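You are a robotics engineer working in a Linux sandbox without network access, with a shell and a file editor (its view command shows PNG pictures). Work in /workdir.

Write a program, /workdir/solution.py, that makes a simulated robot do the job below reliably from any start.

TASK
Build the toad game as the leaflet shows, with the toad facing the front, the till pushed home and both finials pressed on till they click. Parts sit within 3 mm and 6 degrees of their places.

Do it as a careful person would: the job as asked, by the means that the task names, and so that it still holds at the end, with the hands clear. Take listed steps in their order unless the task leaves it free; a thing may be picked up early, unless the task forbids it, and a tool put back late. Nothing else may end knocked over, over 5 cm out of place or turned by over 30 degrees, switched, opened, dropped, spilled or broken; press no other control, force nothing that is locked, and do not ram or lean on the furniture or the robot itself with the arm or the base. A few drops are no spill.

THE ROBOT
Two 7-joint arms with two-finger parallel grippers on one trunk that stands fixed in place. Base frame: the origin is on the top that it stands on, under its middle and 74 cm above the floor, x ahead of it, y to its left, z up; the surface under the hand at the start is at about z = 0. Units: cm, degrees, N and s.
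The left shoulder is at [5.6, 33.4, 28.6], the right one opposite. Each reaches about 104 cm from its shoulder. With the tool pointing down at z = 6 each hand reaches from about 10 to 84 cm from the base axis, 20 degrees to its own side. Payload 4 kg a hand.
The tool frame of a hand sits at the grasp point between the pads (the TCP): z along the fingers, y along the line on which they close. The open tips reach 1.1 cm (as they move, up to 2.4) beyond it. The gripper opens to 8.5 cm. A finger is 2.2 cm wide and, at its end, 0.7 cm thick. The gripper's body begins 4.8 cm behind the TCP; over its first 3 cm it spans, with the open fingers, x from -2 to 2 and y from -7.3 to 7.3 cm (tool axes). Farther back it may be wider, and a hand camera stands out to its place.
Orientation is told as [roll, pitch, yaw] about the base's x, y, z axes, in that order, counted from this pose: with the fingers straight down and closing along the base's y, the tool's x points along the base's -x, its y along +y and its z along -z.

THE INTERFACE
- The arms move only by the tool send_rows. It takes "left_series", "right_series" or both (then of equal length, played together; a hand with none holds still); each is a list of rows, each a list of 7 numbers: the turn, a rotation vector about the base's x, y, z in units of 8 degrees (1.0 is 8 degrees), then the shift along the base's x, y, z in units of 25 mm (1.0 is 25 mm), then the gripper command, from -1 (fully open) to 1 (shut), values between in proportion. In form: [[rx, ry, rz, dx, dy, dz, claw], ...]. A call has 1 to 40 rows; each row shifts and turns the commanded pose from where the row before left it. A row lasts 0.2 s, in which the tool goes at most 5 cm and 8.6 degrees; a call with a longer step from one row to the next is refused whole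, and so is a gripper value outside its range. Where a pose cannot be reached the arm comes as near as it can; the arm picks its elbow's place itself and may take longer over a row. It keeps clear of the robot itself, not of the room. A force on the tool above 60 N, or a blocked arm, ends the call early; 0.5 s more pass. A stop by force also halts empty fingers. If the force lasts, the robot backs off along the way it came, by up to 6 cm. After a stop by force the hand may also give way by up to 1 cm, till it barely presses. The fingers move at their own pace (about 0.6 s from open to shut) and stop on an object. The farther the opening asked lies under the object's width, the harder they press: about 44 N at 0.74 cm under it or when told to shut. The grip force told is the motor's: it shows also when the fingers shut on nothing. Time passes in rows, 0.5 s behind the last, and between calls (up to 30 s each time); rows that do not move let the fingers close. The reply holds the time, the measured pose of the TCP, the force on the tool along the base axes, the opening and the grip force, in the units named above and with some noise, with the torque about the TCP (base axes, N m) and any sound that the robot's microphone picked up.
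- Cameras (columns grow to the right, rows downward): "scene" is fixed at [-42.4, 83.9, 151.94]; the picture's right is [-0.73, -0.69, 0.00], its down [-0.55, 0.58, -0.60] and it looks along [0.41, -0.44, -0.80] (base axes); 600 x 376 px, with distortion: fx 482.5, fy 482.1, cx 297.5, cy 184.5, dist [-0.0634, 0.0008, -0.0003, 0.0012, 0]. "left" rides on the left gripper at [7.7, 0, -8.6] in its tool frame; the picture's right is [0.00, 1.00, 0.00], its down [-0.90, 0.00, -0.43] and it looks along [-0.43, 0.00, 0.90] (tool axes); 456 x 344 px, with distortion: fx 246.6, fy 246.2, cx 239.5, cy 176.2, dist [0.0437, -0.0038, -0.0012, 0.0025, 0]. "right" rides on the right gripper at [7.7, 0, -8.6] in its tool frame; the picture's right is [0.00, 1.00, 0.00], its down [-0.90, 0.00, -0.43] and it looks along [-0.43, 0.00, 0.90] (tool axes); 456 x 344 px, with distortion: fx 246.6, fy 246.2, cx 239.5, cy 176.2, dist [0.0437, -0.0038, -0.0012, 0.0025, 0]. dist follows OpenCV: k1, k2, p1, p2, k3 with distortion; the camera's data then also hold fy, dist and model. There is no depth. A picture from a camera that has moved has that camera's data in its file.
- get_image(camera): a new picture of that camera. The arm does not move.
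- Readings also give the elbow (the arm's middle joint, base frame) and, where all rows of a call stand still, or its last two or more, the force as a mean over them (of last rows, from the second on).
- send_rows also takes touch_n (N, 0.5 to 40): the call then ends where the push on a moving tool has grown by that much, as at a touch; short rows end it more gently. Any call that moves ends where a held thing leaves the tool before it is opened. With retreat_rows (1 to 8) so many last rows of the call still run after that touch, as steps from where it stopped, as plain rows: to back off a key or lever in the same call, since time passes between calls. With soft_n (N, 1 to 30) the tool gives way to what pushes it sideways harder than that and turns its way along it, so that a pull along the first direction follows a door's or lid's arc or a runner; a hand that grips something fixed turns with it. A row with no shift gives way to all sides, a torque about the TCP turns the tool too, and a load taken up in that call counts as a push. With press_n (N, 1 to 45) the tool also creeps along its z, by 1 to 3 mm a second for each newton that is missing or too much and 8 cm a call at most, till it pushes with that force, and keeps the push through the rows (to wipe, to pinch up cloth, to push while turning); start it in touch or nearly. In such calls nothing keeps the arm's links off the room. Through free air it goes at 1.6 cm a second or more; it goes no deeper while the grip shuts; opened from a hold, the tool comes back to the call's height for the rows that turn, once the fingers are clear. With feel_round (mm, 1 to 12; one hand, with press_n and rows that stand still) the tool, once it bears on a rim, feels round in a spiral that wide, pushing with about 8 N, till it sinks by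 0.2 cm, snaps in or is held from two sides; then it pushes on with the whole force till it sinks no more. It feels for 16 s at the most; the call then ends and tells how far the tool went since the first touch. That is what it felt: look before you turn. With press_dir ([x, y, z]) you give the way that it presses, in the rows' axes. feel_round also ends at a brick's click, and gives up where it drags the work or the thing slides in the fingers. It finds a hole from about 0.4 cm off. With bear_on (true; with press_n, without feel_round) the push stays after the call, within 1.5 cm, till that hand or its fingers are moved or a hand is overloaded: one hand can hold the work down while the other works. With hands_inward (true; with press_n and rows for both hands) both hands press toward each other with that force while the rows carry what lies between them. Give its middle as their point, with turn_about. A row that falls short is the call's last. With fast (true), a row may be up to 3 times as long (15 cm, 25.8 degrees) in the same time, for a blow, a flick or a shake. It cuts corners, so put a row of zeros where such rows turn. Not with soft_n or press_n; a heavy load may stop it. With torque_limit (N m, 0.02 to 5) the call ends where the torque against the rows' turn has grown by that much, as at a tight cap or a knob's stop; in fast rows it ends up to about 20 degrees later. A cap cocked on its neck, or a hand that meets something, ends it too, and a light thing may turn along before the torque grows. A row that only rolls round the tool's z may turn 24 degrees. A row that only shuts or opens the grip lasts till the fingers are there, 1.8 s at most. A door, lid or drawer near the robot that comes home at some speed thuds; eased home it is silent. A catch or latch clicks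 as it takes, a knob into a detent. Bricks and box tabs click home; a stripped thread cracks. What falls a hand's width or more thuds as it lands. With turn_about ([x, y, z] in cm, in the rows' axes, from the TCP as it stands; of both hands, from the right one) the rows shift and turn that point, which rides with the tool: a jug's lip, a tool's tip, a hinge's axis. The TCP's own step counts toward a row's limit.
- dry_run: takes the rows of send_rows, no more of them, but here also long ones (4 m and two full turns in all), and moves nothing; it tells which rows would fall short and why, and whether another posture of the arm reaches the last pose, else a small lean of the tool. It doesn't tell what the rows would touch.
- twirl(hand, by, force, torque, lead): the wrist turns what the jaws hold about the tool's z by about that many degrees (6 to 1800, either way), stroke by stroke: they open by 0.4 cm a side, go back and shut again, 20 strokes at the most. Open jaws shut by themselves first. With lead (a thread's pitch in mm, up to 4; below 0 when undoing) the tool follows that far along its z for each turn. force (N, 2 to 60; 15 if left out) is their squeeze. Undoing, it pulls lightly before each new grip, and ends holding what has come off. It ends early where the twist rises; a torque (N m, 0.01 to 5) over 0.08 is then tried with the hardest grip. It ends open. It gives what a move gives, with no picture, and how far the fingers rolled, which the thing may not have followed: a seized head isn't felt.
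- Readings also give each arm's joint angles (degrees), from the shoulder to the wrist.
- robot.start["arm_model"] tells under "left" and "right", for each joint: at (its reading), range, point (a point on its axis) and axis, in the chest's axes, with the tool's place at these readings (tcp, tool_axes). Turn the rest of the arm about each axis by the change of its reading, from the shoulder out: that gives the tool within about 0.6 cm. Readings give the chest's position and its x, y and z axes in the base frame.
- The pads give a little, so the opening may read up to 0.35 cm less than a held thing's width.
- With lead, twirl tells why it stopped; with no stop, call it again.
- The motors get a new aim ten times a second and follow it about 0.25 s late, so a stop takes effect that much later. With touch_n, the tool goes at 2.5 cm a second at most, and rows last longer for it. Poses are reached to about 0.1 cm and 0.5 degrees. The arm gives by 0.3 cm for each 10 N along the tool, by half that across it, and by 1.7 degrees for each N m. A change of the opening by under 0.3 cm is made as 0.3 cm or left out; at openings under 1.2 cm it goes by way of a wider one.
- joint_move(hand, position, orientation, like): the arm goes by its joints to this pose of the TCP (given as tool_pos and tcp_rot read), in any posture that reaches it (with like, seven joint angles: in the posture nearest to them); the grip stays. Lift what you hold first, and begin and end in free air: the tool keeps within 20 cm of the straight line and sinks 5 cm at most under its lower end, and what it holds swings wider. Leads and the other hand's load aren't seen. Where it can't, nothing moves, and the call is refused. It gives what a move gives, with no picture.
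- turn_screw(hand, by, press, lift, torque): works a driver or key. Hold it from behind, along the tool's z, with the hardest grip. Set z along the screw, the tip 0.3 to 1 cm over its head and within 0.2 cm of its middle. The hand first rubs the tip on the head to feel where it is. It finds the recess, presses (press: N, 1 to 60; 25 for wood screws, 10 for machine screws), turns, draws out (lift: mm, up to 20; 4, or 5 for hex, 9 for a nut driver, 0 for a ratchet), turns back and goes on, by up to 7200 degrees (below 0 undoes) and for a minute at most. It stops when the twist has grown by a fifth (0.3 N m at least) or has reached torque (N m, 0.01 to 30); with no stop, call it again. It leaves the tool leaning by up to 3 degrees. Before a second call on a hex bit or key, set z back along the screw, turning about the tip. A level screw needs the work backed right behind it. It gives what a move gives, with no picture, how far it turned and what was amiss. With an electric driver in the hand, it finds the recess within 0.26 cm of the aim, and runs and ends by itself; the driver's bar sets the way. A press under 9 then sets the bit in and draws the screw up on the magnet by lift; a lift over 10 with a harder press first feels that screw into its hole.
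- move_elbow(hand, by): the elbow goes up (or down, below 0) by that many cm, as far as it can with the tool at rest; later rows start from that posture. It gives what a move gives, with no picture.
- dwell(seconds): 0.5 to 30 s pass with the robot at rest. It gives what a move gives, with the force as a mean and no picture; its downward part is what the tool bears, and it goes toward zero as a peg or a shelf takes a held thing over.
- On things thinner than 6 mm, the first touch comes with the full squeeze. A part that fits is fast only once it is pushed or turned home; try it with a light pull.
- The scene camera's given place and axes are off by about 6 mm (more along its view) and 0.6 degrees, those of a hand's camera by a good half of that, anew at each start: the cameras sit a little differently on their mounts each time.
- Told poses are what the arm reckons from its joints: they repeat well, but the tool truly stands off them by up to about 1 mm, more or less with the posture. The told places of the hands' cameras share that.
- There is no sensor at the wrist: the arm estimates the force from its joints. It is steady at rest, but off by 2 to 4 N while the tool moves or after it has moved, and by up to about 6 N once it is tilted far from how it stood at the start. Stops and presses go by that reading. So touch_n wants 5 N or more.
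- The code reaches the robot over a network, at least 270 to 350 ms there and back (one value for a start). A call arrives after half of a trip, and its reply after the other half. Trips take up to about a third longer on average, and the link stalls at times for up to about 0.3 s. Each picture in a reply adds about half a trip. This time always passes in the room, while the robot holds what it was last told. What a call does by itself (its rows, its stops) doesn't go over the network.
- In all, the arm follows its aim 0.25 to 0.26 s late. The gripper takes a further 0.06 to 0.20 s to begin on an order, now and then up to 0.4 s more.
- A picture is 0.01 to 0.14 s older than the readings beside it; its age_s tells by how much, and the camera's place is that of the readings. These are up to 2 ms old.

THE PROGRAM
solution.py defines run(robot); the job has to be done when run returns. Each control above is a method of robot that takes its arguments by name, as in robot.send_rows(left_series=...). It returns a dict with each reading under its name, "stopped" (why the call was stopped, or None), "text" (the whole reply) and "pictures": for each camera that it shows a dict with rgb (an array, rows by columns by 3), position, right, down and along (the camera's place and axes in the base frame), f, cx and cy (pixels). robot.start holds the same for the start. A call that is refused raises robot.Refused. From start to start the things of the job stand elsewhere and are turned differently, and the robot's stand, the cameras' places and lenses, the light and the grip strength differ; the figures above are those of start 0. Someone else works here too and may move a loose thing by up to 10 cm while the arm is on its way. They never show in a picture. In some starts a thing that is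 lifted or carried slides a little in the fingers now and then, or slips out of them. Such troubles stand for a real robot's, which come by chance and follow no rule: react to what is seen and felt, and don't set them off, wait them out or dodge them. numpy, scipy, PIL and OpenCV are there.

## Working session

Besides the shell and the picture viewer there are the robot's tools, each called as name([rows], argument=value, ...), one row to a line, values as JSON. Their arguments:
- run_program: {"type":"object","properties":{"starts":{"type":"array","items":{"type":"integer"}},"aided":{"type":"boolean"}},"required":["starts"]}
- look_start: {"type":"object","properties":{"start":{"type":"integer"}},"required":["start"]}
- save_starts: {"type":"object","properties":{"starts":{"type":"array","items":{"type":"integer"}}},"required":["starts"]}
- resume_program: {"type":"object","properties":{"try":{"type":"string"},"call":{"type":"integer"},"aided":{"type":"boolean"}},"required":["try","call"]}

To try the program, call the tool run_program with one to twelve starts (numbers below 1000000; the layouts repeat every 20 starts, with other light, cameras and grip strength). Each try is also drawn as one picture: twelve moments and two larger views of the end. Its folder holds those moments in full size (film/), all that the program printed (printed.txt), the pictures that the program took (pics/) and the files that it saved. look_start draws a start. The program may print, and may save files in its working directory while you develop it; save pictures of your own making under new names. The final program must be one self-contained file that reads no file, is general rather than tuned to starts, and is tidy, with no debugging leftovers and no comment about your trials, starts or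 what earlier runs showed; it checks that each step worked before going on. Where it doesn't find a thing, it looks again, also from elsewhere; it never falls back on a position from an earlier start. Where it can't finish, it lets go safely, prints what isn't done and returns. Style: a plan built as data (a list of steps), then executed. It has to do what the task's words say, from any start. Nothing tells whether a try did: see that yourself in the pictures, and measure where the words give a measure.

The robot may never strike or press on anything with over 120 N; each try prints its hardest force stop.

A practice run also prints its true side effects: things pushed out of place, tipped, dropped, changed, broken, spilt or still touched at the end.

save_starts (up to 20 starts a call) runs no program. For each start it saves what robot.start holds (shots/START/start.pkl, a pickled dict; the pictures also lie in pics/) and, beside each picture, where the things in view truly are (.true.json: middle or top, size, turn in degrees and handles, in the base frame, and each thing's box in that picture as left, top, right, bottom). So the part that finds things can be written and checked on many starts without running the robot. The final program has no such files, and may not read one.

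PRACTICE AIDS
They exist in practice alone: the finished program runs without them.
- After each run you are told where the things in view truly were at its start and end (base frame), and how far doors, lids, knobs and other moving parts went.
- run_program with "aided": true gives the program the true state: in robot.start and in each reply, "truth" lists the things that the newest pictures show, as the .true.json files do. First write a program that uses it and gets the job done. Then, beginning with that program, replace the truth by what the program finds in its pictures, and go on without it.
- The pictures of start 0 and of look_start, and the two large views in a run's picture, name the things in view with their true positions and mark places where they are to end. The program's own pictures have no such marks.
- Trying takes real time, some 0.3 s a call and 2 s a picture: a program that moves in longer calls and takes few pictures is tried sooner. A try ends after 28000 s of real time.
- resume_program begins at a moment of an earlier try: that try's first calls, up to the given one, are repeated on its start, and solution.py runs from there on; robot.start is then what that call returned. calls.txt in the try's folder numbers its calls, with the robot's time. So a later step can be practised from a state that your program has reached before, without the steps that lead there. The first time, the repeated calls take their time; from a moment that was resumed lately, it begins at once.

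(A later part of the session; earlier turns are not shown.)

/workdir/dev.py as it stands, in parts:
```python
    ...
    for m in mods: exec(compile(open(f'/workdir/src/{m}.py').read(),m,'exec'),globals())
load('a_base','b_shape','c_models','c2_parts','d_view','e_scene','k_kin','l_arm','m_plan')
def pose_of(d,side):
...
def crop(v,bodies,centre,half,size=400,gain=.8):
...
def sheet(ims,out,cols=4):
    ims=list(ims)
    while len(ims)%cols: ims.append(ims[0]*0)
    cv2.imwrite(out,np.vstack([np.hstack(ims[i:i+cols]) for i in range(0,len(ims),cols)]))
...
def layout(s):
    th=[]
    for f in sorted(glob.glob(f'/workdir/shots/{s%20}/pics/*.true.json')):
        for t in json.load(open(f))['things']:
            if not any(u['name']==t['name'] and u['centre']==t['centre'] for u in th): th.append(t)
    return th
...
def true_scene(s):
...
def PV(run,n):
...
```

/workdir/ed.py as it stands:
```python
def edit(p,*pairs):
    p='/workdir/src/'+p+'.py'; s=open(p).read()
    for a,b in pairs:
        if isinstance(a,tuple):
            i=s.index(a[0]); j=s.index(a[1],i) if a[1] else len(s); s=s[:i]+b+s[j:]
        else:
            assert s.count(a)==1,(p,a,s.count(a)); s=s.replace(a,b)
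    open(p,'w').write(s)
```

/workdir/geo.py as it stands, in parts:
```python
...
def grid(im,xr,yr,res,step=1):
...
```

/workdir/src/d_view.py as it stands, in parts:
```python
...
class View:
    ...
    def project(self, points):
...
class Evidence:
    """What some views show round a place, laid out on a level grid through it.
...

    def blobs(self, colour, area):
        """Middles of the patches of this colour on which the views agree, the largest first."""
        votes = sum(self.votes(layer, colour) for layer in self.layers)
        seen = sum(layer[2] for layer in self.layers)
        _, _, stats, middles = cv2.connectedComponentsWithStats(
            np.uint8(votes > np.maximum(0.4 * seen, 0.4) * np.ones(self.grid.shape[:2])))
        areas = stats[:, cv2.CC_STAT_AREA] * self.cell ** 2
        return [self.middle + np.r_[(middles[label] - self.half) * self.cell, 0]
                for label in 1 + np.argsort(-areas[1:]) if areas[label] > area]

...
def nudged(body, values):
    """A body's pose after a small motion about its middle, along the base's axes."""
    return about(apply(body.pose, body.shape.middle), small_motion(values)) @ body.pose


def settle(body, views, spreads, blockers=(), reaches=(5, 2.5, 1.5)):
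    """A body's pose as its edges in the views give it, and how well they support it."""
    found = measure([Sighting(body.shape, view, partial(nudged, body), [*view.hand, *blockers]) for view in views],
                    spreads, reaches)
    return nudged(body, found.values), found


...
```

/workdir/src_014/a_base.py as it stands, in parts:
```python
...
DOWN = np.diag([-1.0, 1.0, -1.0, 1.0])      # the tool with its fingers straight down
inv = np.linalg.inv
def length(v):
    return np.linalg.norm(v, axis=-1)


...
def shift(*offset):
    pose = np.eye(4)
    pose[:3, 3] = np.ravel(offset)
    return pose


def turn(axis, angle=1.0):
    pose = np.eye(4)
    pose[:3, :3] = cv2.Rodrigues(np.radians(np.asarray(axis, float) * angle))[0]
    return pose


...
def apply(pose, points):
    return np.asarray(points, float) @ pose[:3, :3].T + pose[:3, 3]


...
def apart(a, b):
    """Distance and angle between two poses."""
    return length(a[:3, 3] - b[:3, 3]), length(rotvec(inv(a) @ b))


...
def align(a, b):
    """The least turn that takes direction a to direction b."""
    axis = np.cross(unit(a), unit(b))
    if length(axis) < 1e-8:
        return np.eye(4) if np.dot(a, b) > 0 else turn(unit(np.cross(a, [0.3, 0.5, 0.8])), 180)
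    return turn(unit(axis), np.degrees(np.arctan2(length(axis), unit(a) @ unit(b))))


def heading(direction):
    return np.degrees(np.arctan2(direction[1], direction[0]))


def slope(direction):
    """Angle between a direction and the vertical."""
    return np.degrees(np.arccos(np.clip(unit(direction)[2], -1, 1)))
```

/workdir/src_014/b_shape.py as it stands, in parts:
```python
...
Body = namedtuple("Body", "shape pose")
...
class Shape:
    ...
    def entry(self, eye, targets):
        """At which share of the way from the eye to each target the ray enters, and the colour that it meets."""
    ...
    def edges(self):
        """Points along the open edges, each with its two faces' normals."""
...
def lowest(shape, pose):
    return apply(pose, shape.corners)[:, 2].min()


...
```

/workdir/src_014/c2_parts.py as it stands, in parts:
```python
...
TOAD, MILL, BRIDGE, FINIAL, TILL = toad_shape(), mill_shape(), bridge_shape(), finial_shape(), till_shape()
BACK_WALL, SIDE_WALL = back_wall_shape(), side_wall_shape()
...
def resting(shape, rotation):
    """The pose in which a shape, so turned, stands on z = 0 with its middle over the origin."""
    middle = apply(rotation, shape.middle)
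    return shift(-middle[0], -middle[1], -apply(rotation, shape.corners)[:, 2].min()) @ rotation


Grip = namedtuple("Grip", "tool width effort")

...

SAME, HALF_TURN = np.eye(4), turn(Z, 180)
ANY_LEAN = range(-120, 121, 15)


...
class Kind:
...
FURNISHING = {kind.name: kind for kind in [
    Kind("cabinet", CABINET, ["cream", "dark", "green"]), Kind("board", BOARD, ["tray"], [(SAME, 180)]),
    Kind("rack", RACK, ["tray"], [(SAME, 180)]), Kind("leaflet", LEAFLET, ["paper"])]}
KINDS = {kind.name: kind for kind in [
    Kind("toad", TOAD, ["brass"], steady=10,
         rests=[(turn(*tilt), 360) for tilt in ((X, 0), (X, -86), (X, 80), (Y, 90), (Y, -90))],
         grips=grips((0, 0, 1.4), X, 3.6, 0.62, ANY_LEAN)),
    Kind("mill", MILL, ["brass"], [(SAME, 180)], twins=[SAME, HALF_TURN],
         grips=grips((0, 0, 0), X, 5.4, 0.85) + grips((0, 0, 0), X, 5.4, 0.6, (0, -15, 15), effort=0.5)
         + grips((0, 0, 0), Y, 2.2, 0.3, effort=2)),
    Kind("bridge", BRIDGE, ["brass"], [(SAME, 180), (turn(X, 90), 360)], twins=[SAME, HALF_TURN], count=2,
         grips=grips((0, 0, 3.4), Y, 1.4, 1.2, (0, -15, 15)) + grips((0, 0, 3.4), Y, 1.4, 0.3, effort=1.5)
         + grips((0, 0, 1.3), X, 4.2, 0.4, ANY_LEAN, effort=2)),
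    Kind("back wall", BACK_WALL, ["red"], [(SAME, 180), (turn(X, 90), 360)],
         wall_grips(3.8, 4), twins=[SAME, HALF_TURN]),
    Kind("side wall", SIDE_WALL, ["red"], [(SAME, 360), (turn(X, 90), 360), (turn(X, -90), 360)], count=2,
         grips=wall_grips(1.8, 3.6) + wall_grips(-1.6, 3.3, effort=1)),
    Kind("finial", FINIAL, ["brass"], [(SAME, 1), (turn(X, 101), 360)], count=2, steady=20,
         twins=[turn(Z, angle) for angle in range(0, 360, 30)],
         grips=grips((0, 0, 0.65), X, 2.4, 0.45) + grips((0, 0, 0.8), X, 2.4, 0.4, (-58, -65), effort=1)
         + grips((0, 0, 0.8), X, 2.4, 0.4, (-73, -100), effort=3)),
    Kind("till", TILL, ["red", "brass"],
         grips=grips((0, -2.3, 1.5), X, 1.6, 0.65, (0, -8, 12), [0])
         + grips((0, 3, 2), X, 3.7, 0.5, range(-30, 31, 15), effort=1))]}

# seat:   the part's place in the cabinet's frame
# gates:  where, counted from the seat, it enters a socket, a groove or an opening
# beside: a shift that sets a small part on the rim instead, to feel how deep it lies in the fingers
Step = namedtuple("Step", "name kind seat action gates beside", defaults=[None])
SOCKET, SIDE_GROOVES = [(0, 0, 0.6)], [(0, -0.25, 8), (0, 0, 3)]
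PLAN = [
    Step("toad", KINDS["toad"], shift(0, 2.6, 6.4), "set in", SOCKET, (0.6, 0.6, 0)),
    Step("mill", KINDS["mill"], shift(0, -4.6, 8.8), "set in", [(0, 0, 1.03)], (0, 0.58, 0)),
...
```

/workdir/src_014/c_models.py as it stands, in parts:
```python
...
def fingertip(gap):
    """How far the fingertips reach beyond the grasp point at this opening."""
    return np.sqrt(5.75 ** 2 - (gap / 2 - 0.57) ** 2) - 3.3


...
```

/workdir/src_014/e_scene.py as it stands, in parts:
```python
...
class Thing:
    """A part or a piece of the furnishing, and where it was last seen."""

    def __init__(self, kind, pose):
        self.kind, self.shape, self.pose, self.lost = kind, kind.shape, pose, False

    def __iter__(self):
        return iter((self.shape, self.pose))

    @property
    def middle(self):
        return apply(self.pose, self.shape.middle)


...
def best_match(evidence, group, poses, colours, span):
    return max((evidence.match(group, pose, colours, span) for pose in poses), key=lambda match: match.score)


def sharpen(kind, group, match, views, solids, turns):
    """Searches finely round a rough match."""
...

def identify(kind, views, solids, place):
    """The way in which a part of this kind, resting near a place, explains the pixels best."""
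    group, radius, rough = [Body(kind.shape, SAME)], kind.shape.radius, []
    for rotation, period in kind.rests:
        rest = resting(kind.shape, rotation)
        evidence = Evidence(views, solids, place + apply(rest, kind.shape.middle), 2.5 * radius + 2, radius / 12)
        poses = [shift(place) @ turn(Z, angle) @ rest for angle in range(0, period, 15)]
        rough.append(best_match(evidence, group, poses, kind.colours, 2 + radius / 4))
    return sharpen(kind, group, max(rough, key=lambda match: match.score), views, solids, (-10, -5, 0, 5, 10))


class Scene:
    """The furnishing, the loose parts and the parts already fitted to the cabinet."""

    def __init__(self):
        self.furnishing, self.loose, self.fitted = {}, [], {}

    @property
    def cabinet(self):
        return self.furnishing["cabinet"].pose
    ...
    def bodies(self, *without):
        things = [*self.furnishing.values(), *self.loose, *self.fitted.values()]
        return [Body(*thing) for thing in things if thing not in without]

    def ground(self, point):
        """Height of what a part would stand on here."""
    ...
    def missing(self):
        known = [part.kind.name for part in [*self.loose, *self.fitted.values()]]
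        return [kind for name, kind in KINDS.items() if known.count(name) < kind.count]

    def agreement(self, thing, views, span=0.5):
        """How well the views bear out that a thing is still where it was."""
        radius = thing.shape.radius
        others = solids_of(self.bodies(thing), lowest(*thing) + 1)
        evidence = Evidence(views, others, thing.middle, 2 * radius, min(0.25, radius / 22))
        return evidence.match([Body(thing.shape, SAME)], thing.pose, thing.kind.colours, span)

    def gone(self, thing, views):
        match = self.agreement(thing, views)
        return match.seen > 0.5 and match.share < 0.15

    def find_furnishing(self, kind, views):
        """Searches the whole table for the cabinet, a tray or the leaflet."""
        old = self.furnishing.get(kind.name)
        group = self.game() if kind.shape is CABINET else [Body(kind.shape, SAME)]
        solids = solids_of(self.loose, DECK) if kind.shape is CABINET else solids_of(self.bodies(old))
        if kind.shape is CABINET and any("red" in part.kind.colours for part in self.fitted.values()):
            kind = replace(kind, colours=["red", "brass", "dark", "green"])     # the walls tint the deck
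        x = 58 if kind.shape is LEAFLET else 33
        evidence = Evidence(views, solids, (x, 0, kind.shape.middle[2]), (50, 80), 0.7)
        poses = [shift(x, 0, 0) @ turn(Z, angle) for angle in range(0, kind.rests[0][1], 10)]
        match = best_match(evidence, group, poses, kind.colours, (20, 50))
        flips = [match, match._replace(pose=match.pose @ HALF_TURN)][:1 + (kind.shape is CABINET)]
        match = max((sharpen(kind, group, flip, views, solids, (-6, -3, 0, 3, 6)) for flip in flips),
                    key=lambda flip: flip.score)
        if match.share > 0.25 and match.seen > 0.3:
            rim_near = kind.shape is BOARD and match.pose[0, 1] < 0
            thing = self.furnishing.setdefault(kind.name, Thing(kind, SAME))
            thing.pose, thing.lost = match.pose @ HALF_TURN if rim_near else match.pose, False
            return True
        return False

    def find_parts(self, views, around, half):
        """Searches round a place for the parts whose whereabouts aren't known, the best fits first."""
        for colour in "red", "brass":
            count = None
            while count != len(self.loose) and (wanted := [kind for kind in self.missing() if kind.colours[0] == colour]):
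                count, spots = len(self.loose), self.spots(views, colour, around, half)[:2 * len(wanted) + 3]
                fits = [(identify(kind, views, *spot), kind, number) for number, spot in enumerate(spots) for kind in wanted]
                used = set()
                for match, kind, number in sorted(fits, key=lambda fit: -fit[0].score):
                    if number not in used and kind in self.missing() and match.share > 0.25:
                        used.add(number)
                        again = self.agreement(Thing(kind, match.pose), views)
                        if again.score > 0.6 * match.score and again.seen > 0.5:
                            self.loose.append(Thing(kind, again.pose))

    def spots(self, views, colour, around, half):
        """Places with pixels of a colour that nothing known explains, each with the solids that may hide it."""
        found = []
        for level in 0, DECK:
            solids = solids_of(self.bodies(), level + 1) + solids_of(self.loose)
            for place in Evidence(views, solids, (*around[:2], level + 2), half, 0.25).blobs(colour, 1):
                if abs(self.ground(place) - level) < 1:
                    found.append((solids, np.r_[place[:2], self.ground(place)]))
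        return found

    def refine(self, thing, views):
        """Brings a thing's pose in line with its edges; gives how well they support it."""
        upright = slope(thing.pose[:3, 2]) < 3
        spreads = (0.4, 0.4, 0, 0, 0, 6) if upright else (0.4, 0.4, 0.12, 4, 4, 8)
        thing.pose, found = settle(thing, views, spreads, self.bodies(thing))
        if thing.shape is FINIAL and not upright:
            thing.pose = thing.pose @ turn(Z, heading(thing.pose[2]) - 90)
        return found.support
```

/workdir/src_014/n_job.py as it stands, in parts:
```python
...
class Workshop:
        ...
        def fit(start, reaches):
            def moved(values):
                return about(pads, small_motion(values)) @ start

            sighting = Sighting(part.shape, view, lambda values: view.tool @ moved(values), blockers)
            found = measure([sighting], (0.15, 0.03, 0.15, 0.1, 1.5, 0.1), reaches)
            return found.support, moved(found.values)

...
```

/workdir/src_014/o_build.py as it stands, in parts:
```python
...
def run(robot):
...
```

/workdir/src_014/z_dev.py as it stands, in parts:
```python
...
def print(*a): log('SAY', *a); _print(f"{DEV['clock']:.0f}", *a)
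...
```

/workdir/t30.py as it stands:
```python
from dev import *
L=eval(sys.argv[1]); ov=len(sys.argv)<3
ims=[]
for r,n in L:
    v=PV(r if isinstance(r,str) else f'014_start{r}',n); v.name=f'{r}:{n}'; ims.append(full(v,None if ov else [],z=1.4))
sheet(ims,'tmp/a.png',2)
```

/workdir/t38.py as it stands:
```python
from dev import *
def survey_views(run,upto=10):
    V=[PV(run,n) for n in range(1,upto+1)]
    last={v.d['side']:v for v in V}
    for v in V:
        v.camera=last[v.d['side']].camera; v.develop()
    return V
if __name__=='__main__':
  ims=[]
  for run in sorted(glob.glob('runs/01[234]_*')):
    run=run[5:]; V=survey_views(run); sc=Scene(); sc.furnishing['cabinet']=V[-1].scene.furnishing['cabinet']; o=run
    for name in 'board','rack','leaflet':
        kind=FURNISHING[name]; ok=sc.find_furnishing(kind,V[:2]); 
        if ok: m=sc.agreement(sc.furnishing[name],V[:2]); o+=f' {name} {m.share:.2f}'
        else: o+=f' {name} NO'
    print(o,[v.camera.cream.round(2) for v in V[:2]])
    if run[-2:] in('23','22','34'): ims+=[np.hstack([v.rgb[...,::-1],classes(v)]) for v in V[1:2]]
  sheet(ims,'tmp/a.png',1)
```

```bash
cd /workdir; cat > t43.py <<'E'
from t38 import *
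from multiprocessing import Pool
def guesses(sc,kind,views,solids,place):
    group,radius=[Body(kind.shape,SAME)],kind.shape.radius
    for rotation,period in kind.rests:
        rest=resting(kind.shape,rotation)
        ev=Evidence(views,solids,place+apply(rest,kind.shape.middle),2.5*radius+2,radius/12)
        m=best_match(ev,group,[shift(place)@turn(Z,a)@rest for a in range(0,period,15)],kind.colours,2+radius/4)
        if m.share<0.1: continue
        m=sharpen(kind,group,m,views,solids,(-10,-5,0,5,10))
        pose,f=settle(Body(kind.shape,m.pose),views,(0.3,0.3,0,0,0,6),sc.bodies())
        yield m,pose,f.support
def one(run):
    V=survey_views(run); sc=Scene(); sc.furnishing=V[-1].scene.furnishing; tr=true_scene(int(run.split('start')[1])); out=[]
    if 'rack' not in sc.furnishing: return out
    for views,tray in ([V[1],V[4],V[5]],'rack'),([V[0],V[8],V[9]],'board'):
      for colour in 'red','brass':
        for solids,place in sc.spots(views,colour,sc.furnishing[tray].middle,22)[:9]:
            for kind in KINDS.values():
                if kind.colours[0]!=colour or ('wall' in kind.name)!=(tray=='rack'): continue
                for m,pose,sup in guesses(sc,kind,views,solids,place):
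                    mid=apply(pose,kind.shape.middle)
                    ok=any(t.kind is kind and length(t.middle-mid)<.6 and abs(slope(t.pose[:3,2])-slope(pose[:3,2]))<15 for t in tr.loose)
                    out.append((run,kind.name,int(slope(pose[:3,2])),ok,m.score,m.share,m.seen,sup,mid.round(1),place.round(1)))
    return out
if __name__=='__main__':
    R=sum(Pool(2).map(one,[r[5:] for r in sorted(glob.glob('runs/01[234]_*'))]),[]); pickle.dump(R,open('tmp/id.pkl','wb'))
    for k in KINDS:
        for tl in sorted({r[2] for r in R if r[1]==k}):
            o=f'{k:10s}{tl:4d}'
            for ok,q in (1,(0,10,50)),(0,(50,90,100)):
                S=np.array([r[4:8] for r in R if r[1:4]==(k,tl,ok)])
                if len(S): o+=f' | {"+" if ok else "-"}{len(S):3d} share {np.percentile(S[:,1],q).round(2)} sup {np.percentile(S[:,3],q).round(2)}'
            print(o)
E
time OMP_NUM_THREADS=1 python t43.py
```

```text
toad         0 | + 18 share [0.72 0.73 0.81] sup [0.59 0.63 0.67] | - 28 share [0.41 0.49 0.53] sup [0.28 0.36 0.4 ]
toad        80 | - 74 share [0.33 0.52 0.58] sup [0.24 0.29 0.32]
toad        86 | - 70 share [0.33 0.5  0.57] sup [0.23 0.32 0.34]
toad        90 | -127 share [0.37 0.55 0.61] sup [0.24 0.33 0.38]
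mill         0 | + 18 share [0.6  0.74 0.89] sup [0.45 0.49 0.59] | - 91 share [0.46 0.89 0.92] sup [0.31 0.35 0.39]
bridge       0 | + 37 share [0.59 0.64 0.75] sup [0.58 0.74 0.83] | - 71 share [0.67 0.94 0.97] sup [0.33 0.39 0.5 ]
bridge      90 | -105 share [0.5  0.74 0.77] sup [0.23 0.3  0.36]
back wall    0 | + 45 share [0.55 0.57 0.62] sup [0.61 0.75 0.82]
side wall    0 | + 36 share [0.52 0.58 0.7 ] sup [0.49 0.69 0.82] | - 29 share [0.62 0.7  0.75] sup [0.44 0.56 0.62]
finial       0 | + 28 share [0.7  0.78 0.87] sup [0.71 0.74 0.81] | - 86 share [0.69 0.99 1.  ] sup [0.37 0.46 0.53]
finial     101 | +  8 share [0.68 0.72 0.83] sup [0.48 0.52 0.62] | -101 share [0.71 0.98 1.  ] sup [0.36 0.56 0.61]
till         0 | + 18 share [0.62 0.63 0.66] sup [0.42 0.46 0.53]
real	1m41.855s
user	3m15.013s
sys	0m0.712s
```

```bash
cd /workdir; cat t5.py; for s in 27 32; do grep -n "finial" runs/014_start$s/log.txt | grep -v "find_parts" | cut -c1-200 | head -12; done; python - <<'E'
from dev import *
for s in range(20):
    sc=true_scene(s); b=sc.furnishing['board']
    print(s,[(apply(inv(b.pose),p.middle).round(1).tolist(),round(heading((inv(b.pose)@p.pose)[:3,2])),[t['tilt'] for t in layout(s) if 'finial' in t['name']]) for p in sc.loose if p.kind.name=='finial' and slope(p.pose[:3,2])>20])
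E
python t30.py "[(27,9),(27,10),(32,9),(32,10)]" x
```

```text
from dev import *
for s in eval(sys.argv[1]):
    sc=true_scene(s); r=Fake(s); arms=[Arm(r,'left'),Arm(r,'right')]; arms[0].parked=True; out=[]; t0=time.time()
    for step in PLAN:
        for k in range(4):
            Ps=[Planner(sc,arms,p,step,sc.cabinet) for p in sc.loose if p.kind is step.kind]
            if not Ps[0].can_seat():
                for d in np.arange(1,4.6,.5):
                    P=Planner(sc,arms,Ps[0].part,step,sc.cabinet@shift(0,d,0))
                    if clearance([Body(CABINET,P.cabinet)],P.around,1)>.3 and P.can_seat(): break
                else: out.append('NOROOM'); break
                sc.furnishing['cabinet'].pose=P.cabinet; out.append(f'SHIFT {d}'); continue
            for n in 1,2,3:
                if c:=cheapest(P.carry(P.part.pose,n) for P in Ps): break
            if not c: out.append(f'{step.name}:NONE'); break
            P=[P for P in Ps if P.part is c.part][0]
            h=P.onward(c.arm,c.grip,n); lean=lambda h:slope(-(h.pose@c.grip.tool)[:3,2])
            if c.cost>3.2 or not h.seated or step.name=='till': out.append(f"{step.name.split()[-1][:3]}:{c.arm.side[0]}{c.cost:.1f}"+(f'/{lean(c.source):.0f}>{lean(h):.0f}' if lean(c.source)+lean(h)>1 else '')+(f' o{c.source.opening-c.grip.width:.1f}' if c.source.opening-c.grip.width<1.5 else '')+(f' p{h.opening-c.grip.width:.1f}' if h.opening-c.grip.width<1.5 else '')+('' if h.seated else f' @{h.pose[:2,3].round()}'))
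            for a in arms: a.parked=a is not c.arm
            if h.seated: sc.loose.remove(c.part); sc.fitted[step.name]=Fitted(step.kind,step.seat,sc.furnishing['cabinet']); break
            up=slope(h.pose[:3,2])<30
            c.part.pose=shift(*h.pose[:2,3],0) if up and step.kind.name=='finial' else h.pose
    print(s,f'{time.time()-t0:.0f}s',' | '.join(out),flush=True)
48:81#27    measure finial refine<explore [-0.01 -0.13 -0.21 3.64 -1.48 2.73] sup 0.71
49:81#27    measure finial refine<explore [-0.14 0.00 3.11] sup 0.88
350:465#240    measure finial refine<confirm [0.15 -0.06 1.03] sup 0.77
385:502#265    advance ======== left finial True (2.2s)
394:515#273    advance ======== left finial True 
395:515#273 SAY right finial: the part can't be reached
396:515#273 SAY right finial: the part can't be reached
397:515#273 SAY right finial: the part can't be reached
398:515#273 SAY right finial: the part can't be reached
399:515#273 SAY right finial: the part can't be reached
400:515#273 SAY right finial: the part can't be reached
401:515#273 SAY right finial: the part can't be reached
49:79#28    measure finial refine<explore [0.15 -0.15 -0.28 -0.50 -1.95 1.75] sup 0.63
50:79#28    measure finial refine<explore [0.03 -0.08 -0.09 3.62 -0.76 0.69] sup 0.63
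420:563#286    measure finial refine<confirm [-0.18 0.09 0.04 0.23 1.46 0.03] sup 0.84
433:590#298    advance ======== left finial False (11.2s)
439:600#302    measure finial refine<explore [-0.08 -0.05 -0.32 -10.84 -0.22 1.46] sup 0.39
443:614#305    measure finial refine<confirm [0.01 0.26 0.05 4.54 0.37 -0.55] sup 0.38
458:645#319    advance ======== left finial False (6.6s)
464:656#323    measure finial refine<explore [-0.16 -0.05 -1.99] sup 0.72
468:663#326    measure finial refine<confirm [-0.01 -0.31 -1.47] sup 0.53
505:709#356    advance ======== left finial True (3.0s)
514:722#364    advance ======== left finial True 
515:722#364 SAY right finial: the part can't be reached
0 []
1 []
2 [([-0.2, 8.2, 1.9], -105, [101, 0])]
3 [([1.1, 7.3, 1.9], -8, [101, 0])]
4 []
5 []
6 []
7 [([-0.5, 9.3, 1.9], 116, [101, 0])]
8 []
9 [([4.5, 8.0, 1.9], -69, [101, 94]), ([8.6, 8.2, 2.0], 145, [101, 94])]
10 []
11 []
12 [([-1.0, 7.5, 1.9], -132, [101, 101]), ([3.9, 9.7, 1.9], 85, [101, 101])]
13 []Traceback (most recent call last):
  File "<stdin>", line 3, in <module>
KeyError: 'board'
```

View /workdir/tmp/a.png

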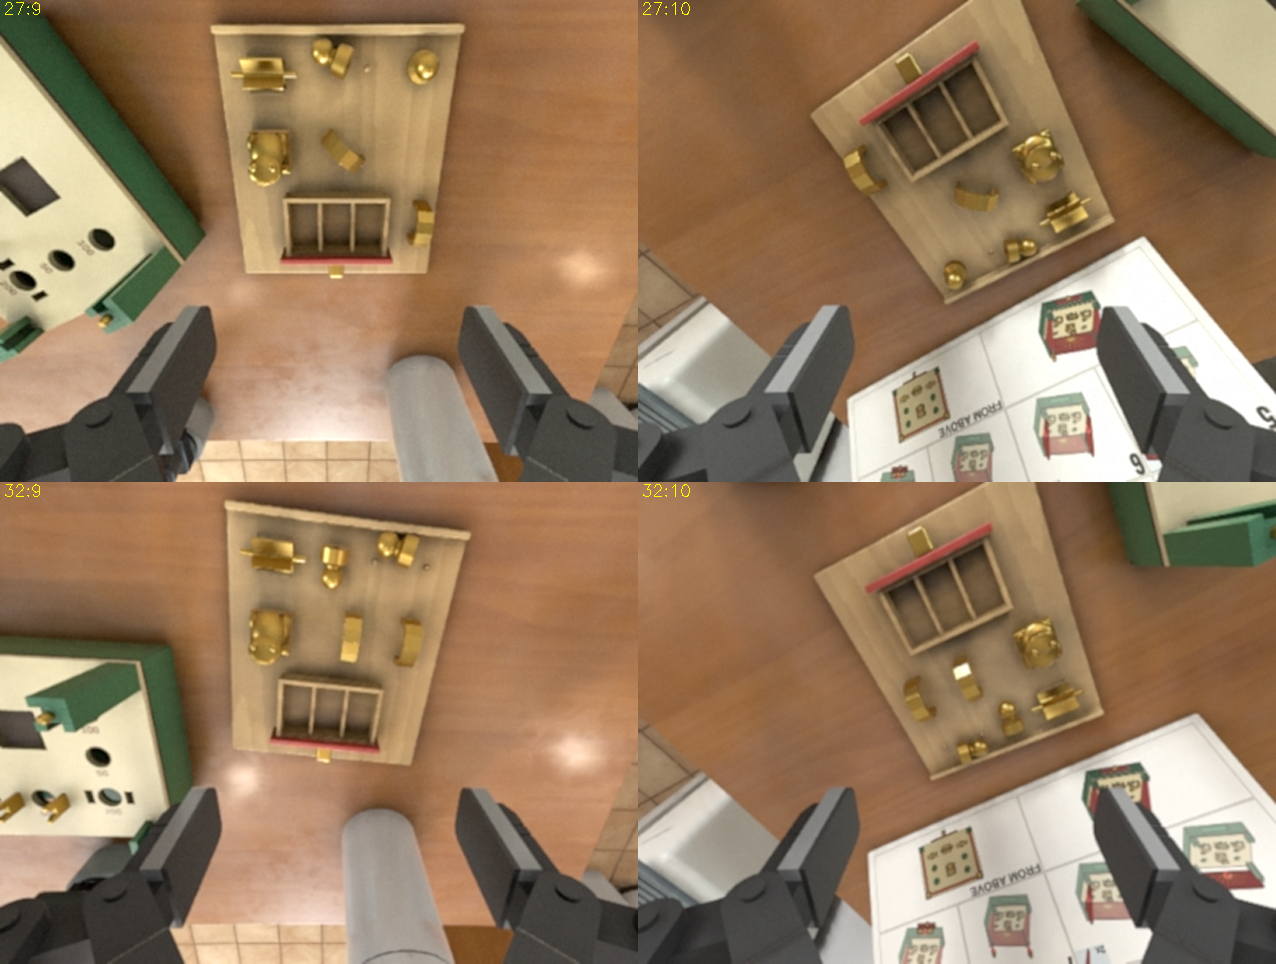

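```bash
cd /workdir; grep "LOOK" runs/014_start32/log.txt | sed -n 62,72p; cat > t44.py <<'E'
from dev import *
ims=[]
for run,ns in ('014_start32',(9,10,64,65,66,67,68,69)),('014_start27',(9,10)),('014_start39',(9,10)):
  for n in ns:
    v=PV(run,n); F=[t for t in v.d['truth'] if 'finial' in t['name'] and t['tilt']>30]
    if not F: continue
    t=min(F,key=lambda t:length(v.project(np.array(t['centre']))-v.centre)); k=KINDS['finial']; rest=resting(FINIAL,k.rests[1][0]); g=v.scene.ground(np.array(t['centre']))
    T=shift(*t['centre'][:2],g)@turn(Z,t['yaw']+90)@rest
    T,f=settle(Body(FINIAL,T),[v],(.3,.3,0,0,0,6)); print(run,n,t['centre'],t['tilt'],t['yaw'],apply(T,FINIAL.middle).round(2),round(f.support,2),f.values.round(2))
    ims.append(crop(v,[Body(FINIAL,T)],t['centre'],3,330))
sheet(ims,'tmp/a.png',4)
E
python t44.py
```

```text
539#278 LOOK 62 l sight<slide_down true-est [0.21 -0.03 -0.35] tilt 0/0.6 yaw -7.0/-6.9
546#283 LOOK 63 l deliver<advance 
563#286 LOOK 64 r pick_up<fetch 
594#300 LOOK 65 r view<explore 
600#302 LOOK 66 r view<explore 
614#305 LOOK 67 r pick_up<fetch 
650#321 LOOK 68 r view<explore 
656#323 LOOK 69 r view<explore 
663#326 LOOK 70 r pick_up<fetch 
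682#338 LOOK 71 r sight<set_in true-est [0.25 0.04 -0.08] tilt 0/0.2 yaw -58.0/-6.6
688#343 LOOK 72 r sight<set_in true-est [0.28 0.00 -0.02] tilt 0/0.3 yaw -58.0/-6.6
014_start32 9 [37.3, -27.0, 1.9] 101 132.0 [ 37.22 -27.17   1.88] 0.32 [-0.08 -0.17  0.    0.    0.   10.69]
014_start32 10 [38.9, -32.1, 1.9] 101 -11.0 [ 38.51 -32.18   1.88] 0.21 [-0.39 -0.08  0.    0.    0.    6.84]
014_start32 64 [37.3, -27.0, 1.9] 101 132.0 [ 37.31 -27.14   1.88] 0.37 [ 1.000e-02 -1.400e-01  0.000e+00  0.000e+00  0.000e+00  1.586e+01]
014_start32 65 [39.0, -8.0, 1.1] 101 -131.0 [39.05 -8.51  1.08] 0.24 [ 0.05 -0.51  0.    0.    0.    1.04]
014_start32 66 [39.0, -8.0, 1.1] 101 -131.0 [39.11 -8.27  1.08] 0.32 [ 0.11 -0.27  0.    0.    0.   17.34]
014_start32 67 [39.0, -8.0, 1.1] 101 -131.0 [39.32 -8.08  1.08] 0.27 [ 0.32 -0.08  0.    0.    0.   12.26]
014_start32 68 [38.9, -32.1, 1.9] 101 -11.0 [ 39.24 -32.45   1.88] 0.17 [ 0.34 -0.35  0.    0.    0.    9.32]
014_start32 69 [38.9, -32.1, 1.9] 101 -11.0 [ 38.69 -31.98   1.88] 0.24 [-0.21  0.12  0.    0.    0.   10.25]
014_start27 9 [43.8, -21.5, 1.9] 101 26.0 [ 43.56 -21.3    1.88] 0.39 [-0.24  0.2   0.    0.    0.    8.35]
014_start27 10 [43.8, -21.5, 1.9] 101 26.0 [ 43.97 -21.56   1.88] 0.6 [ 0.17 -0.06  0.    0.    0.   19.91]
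014_start39 9 [42.8, -32.9, 1.9] 101 -84.0 [ 42.59 -32.9    1.88] 0.29 [-0.21 -0.    0.    0.    0.   -4.27]
014_start39 10 [42.8, -32.9, 1.9] 101 -84.0 [ 42.67 -32.78   1.88] 0.77 [ -0.13   0.12   0.     0.     0.   -33.88]
```

View /workdir/tmp/a.png

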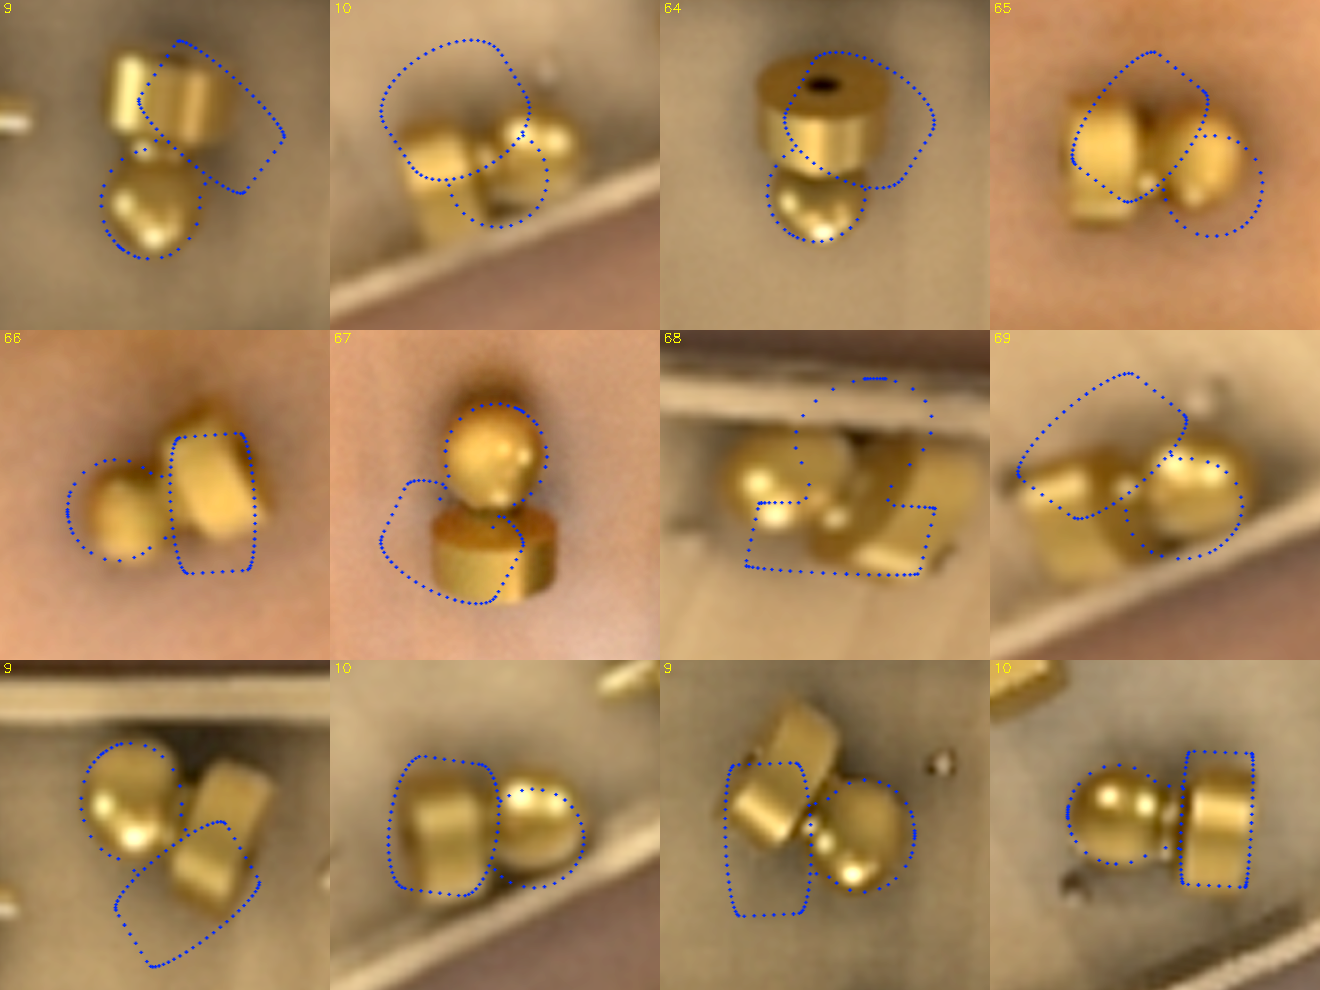

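```bash
cd /workdir; python - <<'E'
from ed import edit
edit('c2_parts',
(('Grip = namedtuple','SAME, HALF_TURN'),'''# A rough grip serves to set a part down or to hand it over, never to bring it into its seat.
Grip = namedtuple("Grip", "tool width effort rough")


def grips(pinch, across, width, bite, leans=(0,), rolls=(0, 180), effort=0.0, rough=False):
    """Tool poses in a part's frame. The pads close on the pinch point; their tips pass it by the bite."""
    tools = [shift(pinch) @ turn(across, lean) @ align(Y, across) @ DOWN @ turn(Z, roll)
             for lean in leans for roll in rolls]
    return [Grip(tool @ shift(0, 0, bite - fingertip(width)), width, effort, rough) for tool in tools]


def rough_grips(pinch, across, width, bite, leans, effort=1.0):
    return grips(pinch, across, width, bite, leans, effort=effort, rough=True)


def wall_grips(shape, x, z):
    """Grips by the faces: so far off the middle that the hand's camera sees the nearer end, and rough ones all round."""
    found = grips((x, 0, z), Y, 0.8, 1.2, rolls=[180]) + grips((x, 0, z + 0.8), Y, 0.8, 1.2, rolls=[180], effort=1)
    for lean in range(0, 360, 45):
        outside = shape.middle + 20 * turn(Y, lean)[:3, 2]
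        depth = 20 * shape.entry(outside, shape.middle[None])[0][0] + 1.2
        found += rough_grips(outside - depth * turn(Y, lean)[:3, 2], Y, 0.8, 0.8, [lean], 2)
    return found


'''),
('''ANY_LEAN = range(-120, 121, 15)
''','''STEEP = [lean for lean in range(-165, 181, 15) if abs(lean) > 15]
'''),
(('KINDS = {','# seat:'),'''KINDS = {kind.name: kind for kind in [
    Kind("toad", TOAD, ["brass"], steady=10,
         rests=[(turn(*tilt), 360) for tilt in ((X, 0), (X, -86), (X, 80), (Y, 90), (Y, -90))],
         grips=grips((0, 0, 1.4), X, 3.6, 0.62, (0, -15, 15)) + rough_grips((0, 0, 1.4), X, 3.6, 0.4, STEEP)
         + rough_grips((1.2, 0, 1.3), Y, 3.6, 0.45, (45, 90, 135)) + rough_grips((-1.2, 0, 1.3), Y, 3.6, 0.45, (-45, -90, -135))),
    Kind("mill", MILL, ["brass"], [(SAME, 180)], twins=[turn(X, angle) @ half for angle in range(0, 360, 90) for half in (SAME, HALF_TURN)],
         grips=grips((0, 0, 0), X, 5.4, 0.85) + grips((0, 0, 0), X, 5.4, 0.6, (0, -15, 15), effort=0.5)
         + grips((0, 0, 0), Y, 2.2, 0.3, effort=2) + rough_grips((0, 0, 0), X, 5.4, 0.4, (30, 45, 60))
         + rough_grips((0.6, 0, 0.4), Y, 2.2, 0.3, (45, 90))),
    Kind("bridge", BRIDGE, ["brass"], [(SAME, 180), (turn(X, 90), 360)], twins=[SAME, HALF_TURN], count=2,
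         grips=grips((0, 0, 3.4), Y, 1.4, 1.2, (0, -15, 15)) + grips((0, 0, 3.4), Y, 1.4, 0.3, effort=1.5)
         + grips((0, 0, 1.3), X, 4.2, 0.4, (0, -15, 15), effort=2) + rough_grips((0, 0.45, 1.1), X, 4.2, 0.25, (-38, -45, -52, -135))
         + rough_grips((0, 0, 1.1), X, 4.2, 0.5, (-90, 180)) + rough_grips((1.8, 0, 1.9), Y, 1.4, 0.6, (45, 90, 135))
         + rough_grips((0, 0, 1.9), Z, 3.8, 0.5, [180], 2)),
    Kind("back wall", BACK_WALL, ["red"], [(SAME, 180), (turn(X, 90), 360)], twins=[SAME, HALF_TURN],
         grips=wall_grips(BACK_WALL, 3.8, 4) + rough_grips((8.3, 0, 3.96), Z, 7.92, 0.3, (0, 180))),
    Kind("side wall", SIDE_WALL, ["red"], [(SAME, 360), (turn(X, 90), 360), (turn(X, -90), 360)], count=2,
         grips=wall_grips(SIDE_WALL, 1.6, 4) + rough_grips((-6.3, 0, 1.84), Z, 3.68, 0.3, (0, 180))
         + rough_grips((6.2, 0, 3.8), Z, 7.6, 0.3, (0, 180))),
    Kind("finial", FINIAL, ["brass"], [(SAME, 1), (turn(X, 101), 360)], count=2, steady=20,
         twins=[turn(Z, angle) for angle in range(0, 360, 30)],
         grips=grips((0, 0, 0.65), X, 2.4, 0.45) + rough_grips((0, 0, 0.8), X, 2.4, 0.4, (-58, -65))
         + rough_grips((0, 0, 0.8), X, 2.4, 0.4, (-30, -73, -100, -140), 3) + rough_grips((0, 0, 1.63), Z, 3.25, 0.3, [180], 3)),
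    Kind("till", TILL, ["red", "brass"], [(SAME, 360), (turn(X, -90), 360), (turn(X, 173.5), 360)],
         grips=grips((0, -2.3, 1.5), X, 1.6, 0.65, (0, -8, 12), [0]) + rough_grips((0, 3, 2), X, 3.7, 0.5, range(-30, 31, 15))
         + rough_grips((0, -1.9, 1.5), X, 1.6, 0.4, (0, 45, 90, 135, 180), 2) + rough_grips((0, -1.9, 1.5), Z, 1.2, 0.4, (-45, 0, 45), 2)
         + rough_grips((3.4, 2.7, 1.3), Y, 6.6, 0.3, (0, 45, 90, 180), 3) + rough_grips((-3.4, 2.7, 1.3), Y, 6.6, 0.3, (0, -45, -90, 180), 3))]}

'''))
edit('e_scene',
('''    """A part or a piece of the furnishing, and where it was last seen."""

    def __init__(self, kind, pose):
        self.kind, self.shape, self.pose, self.lost = kind, kind.shape, pose, False
''','''    """A part or a piece of the furnishing, and where it was last seen. It is level if it lies in one of its rests."""

    def __init__(self, kind, pose, level=True):
        self.kind, self.shape, self.pose, self.level, self.lost = kind, kind.shape, pose, level, False
'''),
(('def identify','class Scene'),'''def resting_poses(kind, views, solids, place):
    """For each way in which a part can rest, the pose near a place that explains the most pixels."""
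    group, radius = [Body(kind.shape, SAME)], kind.shape.radius
    for rotation, period in kind.rests:
        rest = resting(kind.shape, rotation)
        evidence = Evidence(views, solids, place + apply(rest, kind.shape.middle), 2.5 * radius + 2, radius / 12)
        poses = [shift(place) @ turn(Z, angle) @ rest for angle in range(0, period, 15)]
        match = best_match(evidence, group, poses, kind.colours, 2 + radius / 4)
        if match.share > 0.1:
            yield sharpen(kind, group, match, views, solids, (-10, -5, 0, 5, 10)).pose


def tumbled_poses(kind, views, solids, place):
    """Poses near a place, turned any way and at any height, that explain its pixels; bred from random ones."""
    shape, random = kind.shape, np.random.default_rng(0)
    levels = [Evidence(views, solids, place + height * Z, shape.radius + 2, 0.3) for height in np.arange(0.5, 9, 0.5)]
    middle = max(levels, key=lambda level: level.agreed(kind.colours[0]).sum()).middle
    evidence = Evidence(views, solids, middle, 2.5 * shape.radius + 2, shape.radius / 16)

    def matched(pose, span):
        return evidence.match([Body(shape, SAME)], raised_clear(shape, pose, place[2]), kind.colours, span)

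    turns = Rotation.random(500, random_state=random).as_rotvec(degrees=True)
    found = [matched(shift(middle) @ turn(vector) @ shift(-shape.middle), 2 + shape.radius / 4) for vector in turns]
    for count, spread in (32, 12), (16, 7), (10, 4), (8, 2):
        found = sorted(found, key=lambda match: -match.score)[:count]
        for number, _ in itertools.product(range(count), range(15)):
            change = spread * random.normal(size=6) * (0, 0, shape.radius / 60, 1, 1, 1)
            trial = matched(nudged(Body(shape, found[number].pose), change), 0.2 * shape.radius)
            found[number] = max(found[number], trial, key=lambda match: match.score)
    return [match.pose for match in found if match.share > 0.2]


def raised_clear(shape, pose, ground):
    return shift(0, 0, max(0, ground - lowest(shape, pose))) @ pose


Guess = namedtuple("Guess", "merit support part")


'''),
('''        match = self.agreement(thing, views)
        return match.seen > 0.5 and match.share < 0.15
''','''        """Whether the views show its place, and there neither its colour nor its edges."""
        match = self.agreement(thing, views)
        return match.seen > 0.5 and match.share < 0 and match.share + 2 * settle(
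            thing, views, (0.15, 0.15, 0.05, 0, 0, 3), self.bodies(thing), (3, 1.5))[1].support < 0
'''),
('''        if match.share > 0.25 and match.seen > 0.3:
''','''        if match.share > 0.05 and match.seen > 0.3:
'''),
(('    def find_parts','    def spots'),'''    def find_parts(self, views, around, tumbled=False):
        """Searches round a place for the parts whose whereabouts aren't known, the best fits first."""
        for colour in "red", "brass":
            while wanted := [kind for kind in self.missing() if kind.colours[0] == colour]:
                spots = self.spots(views, colour, around)[:2 * len(wanted) + 3]
                guesses = [self.guess(Thing(kind, pose), views) for spot in spots for kind in wanted
                           for pose in resting_poses(kind, views, *spot)]
                if tumbled and not any(guess.support > 0.6 for guess in guesses):
                    guesses += [self.guess(Thing(kind, pose, level=False), views) for spot in spots[:2] for kind in wanted
                                for pose in tumbled_poses(kind, views, *spot)]
                count = len(self.loose)
                for merit, support, part in sorted(guesses, key=lambda guess: -guess.merit):
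                    if part.kind in self.missing() and support > 0.35 and self.guess(part, views).merit > 0.6 * merit > 0:
                        self.loose.append(part)
                if len(self.loose) == count:
                    break

    def guess(self, part, views):
        """Rates a part's pose by the pixels that it explains and by how well its edges fit."""
        support = self.refine(part, views) - (0 if part.level else 0.08)
        match = self.agreement(part, views)
        return Guess(match.score * support ** 2 * (match.seen > 0.5), support, part)

'''),
('''    def spots(self, views, colour, around, half):''','''    def spots(self, views, colour, around):'''),
('''level + 2), half, 0.25)''','''level + 2), 22, 0.25)'''),
(('        upright = slope(thing',None),'''        spreads = (0.4, 0.4, 0, 0, 0, 10) if thing.level else (0.4, 0.4, 0.4, 8, 8, 8)
        thing.pose, found = settle(thing, views, spreads, self.bodies(thing))
        if thing.shape is FINIAL and slope(thing.pose[:3, 2]) > 3:
            thing.pose = thing.pose @ turn(Z, heading(thing.pose[2]) - 90)
        return found.support
'''))
edit('d_view',
(('    def blobs','        areas = stats'),'''    def agreed(self, colour):
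        """Where the views agree on this colour."""
        votes = sum(self.votes(layer, colour) for layer in self.layers)
        seen = sum(layer[2] for layer in self.layers)
        return np.uint8(votes > np.maximum(0.4 * seen, 0.4) * np.ones(self.grid.shape[:2]))

    def blobs(self, colour, area):
        """Middles of the patches of this colour, the largest first."""
        _, _, stats, middles = cv2.connectedComponentsWithStats(self.agreed(colour))
'''))
E
cat > t45.py <<'E'
from t38 import *
from multiprocessing import Pool
def one(run):
    V=survey_views(run); sc=Scene(); sc.furnishing={'cabinet':V[-1].scene.furnishing['cabinet']}; tr=true_scene(int(run.split('start')[1])); t0=time.time()
    for name in 'board','rack','leaflet': sc.find_furnishing(FURNISHING[name],V[:2])
    out=run+' '+' '.join(f'{k[:3]}{length(sc.furnishing[k].middle-t.middle):.1f}' if k in sc.furnishing else k+' NO' for k,t in tr.furnishing.items())
    sets=[([V[1],V[4],V[5]],'rack'),([V[0],V[8],V[9]],'board')] if not run.endswith('23') else [([V[0],V[6],V[7]],'board')]
    for views,tray in sets: sc.find_parts(views,sc.furnishing[tray].middle)
    for t in tr.loose:
        c=[p for p in sc.loose if p.kind is t.kind and length(p.middle-t.middle)<1.5]
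        if not c: out+=f' MISSING {t.kind.name}'; continue
        p=c[0]; e=length(p.middle-t.middle); a=min(apart(p.pose@w,t.pose)[1] for w in t.kind.twins) if t.kind.name!='finial' else abs(slope(p.pose[:3,2])-slope(t.pose[:3,2]))
        if e>.35 or a>3: out+=f' {t.kind.name} {e:.2f}/{a:.0f}'
    return out+f' n={len(sc.loose)} {time.time()-t0:.0f}s'
if __name__=='__main__':
    for o in Pool(2).map(one,[r[5:] for r in sorted(glob.glob('runs/01[234]_*'))]): print(o)
E
time OMP_NUM_THREADS=1 python t45.py
```

```text
012_start0 cab0.2 lea0.6 boa0.2 rac0.5 n=10 18s
012_start1 cab0.2 lea0.2 boa0.1 rac0.4 n=10 15s
012_start4 cab0.1 boa0.1 lea0.5 rac0.1 n=10 15s
013_start0 cab0.2 lea0.9 boa0.2 rac0.5 n=10 13s
013_start17 cab0.1 boa0.4 lea0.5 rac0.2 n=10 18s
013_start4 cab0.1 boa0.1 lea0.5 rac0.2 n=10 15s
013_start6 cab0.1 lea0.5 boa0.1 rac0.1 n=10 17s
014_start21 cab0.0 lea0.5 boa0.1 rac0.1 n=10 14s
014_start22 cab0.2 lea0.4 boa0.1 rac0.3 mill 0.16/3 n=10 16s
014_start23 cab0.2 lea1.0 boa0.3 rac0.5 MISSING back wall MISSING side wall MISSING side wall n=7 10s
014_start26 cab0.1 lea0.7 boa0.1 rac0.2 n=10 18s
014_start27 cab0.1 lea0.4 boa0.2 rac0.3 n=10 17s
014_start29 cab0.2 lea3.5 boa0.1 rac0.4 finial 0.15/7 n=10 13s
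014_start30 cab0.2 lea1.7 boa0.3 rac0.2 n=10 18s
014_start32 cab0.1 lea0.6 boa0.3 n=10 18s
014_start34 cab0.1 lea0.3 n=10 17s
014_start36 cab0.1 rac0.1 lea0.5 boa0.2 n=10 16s
014_start38 cab0.1 lea0.6 rac0.8 boa0.1 n=10 18s
014_start39 cab0.1 lea0.6 boa0.2 rac0.1 n=10 20s
real	2m47.650s
user	5m7.755s
sys	0m0.687s
```

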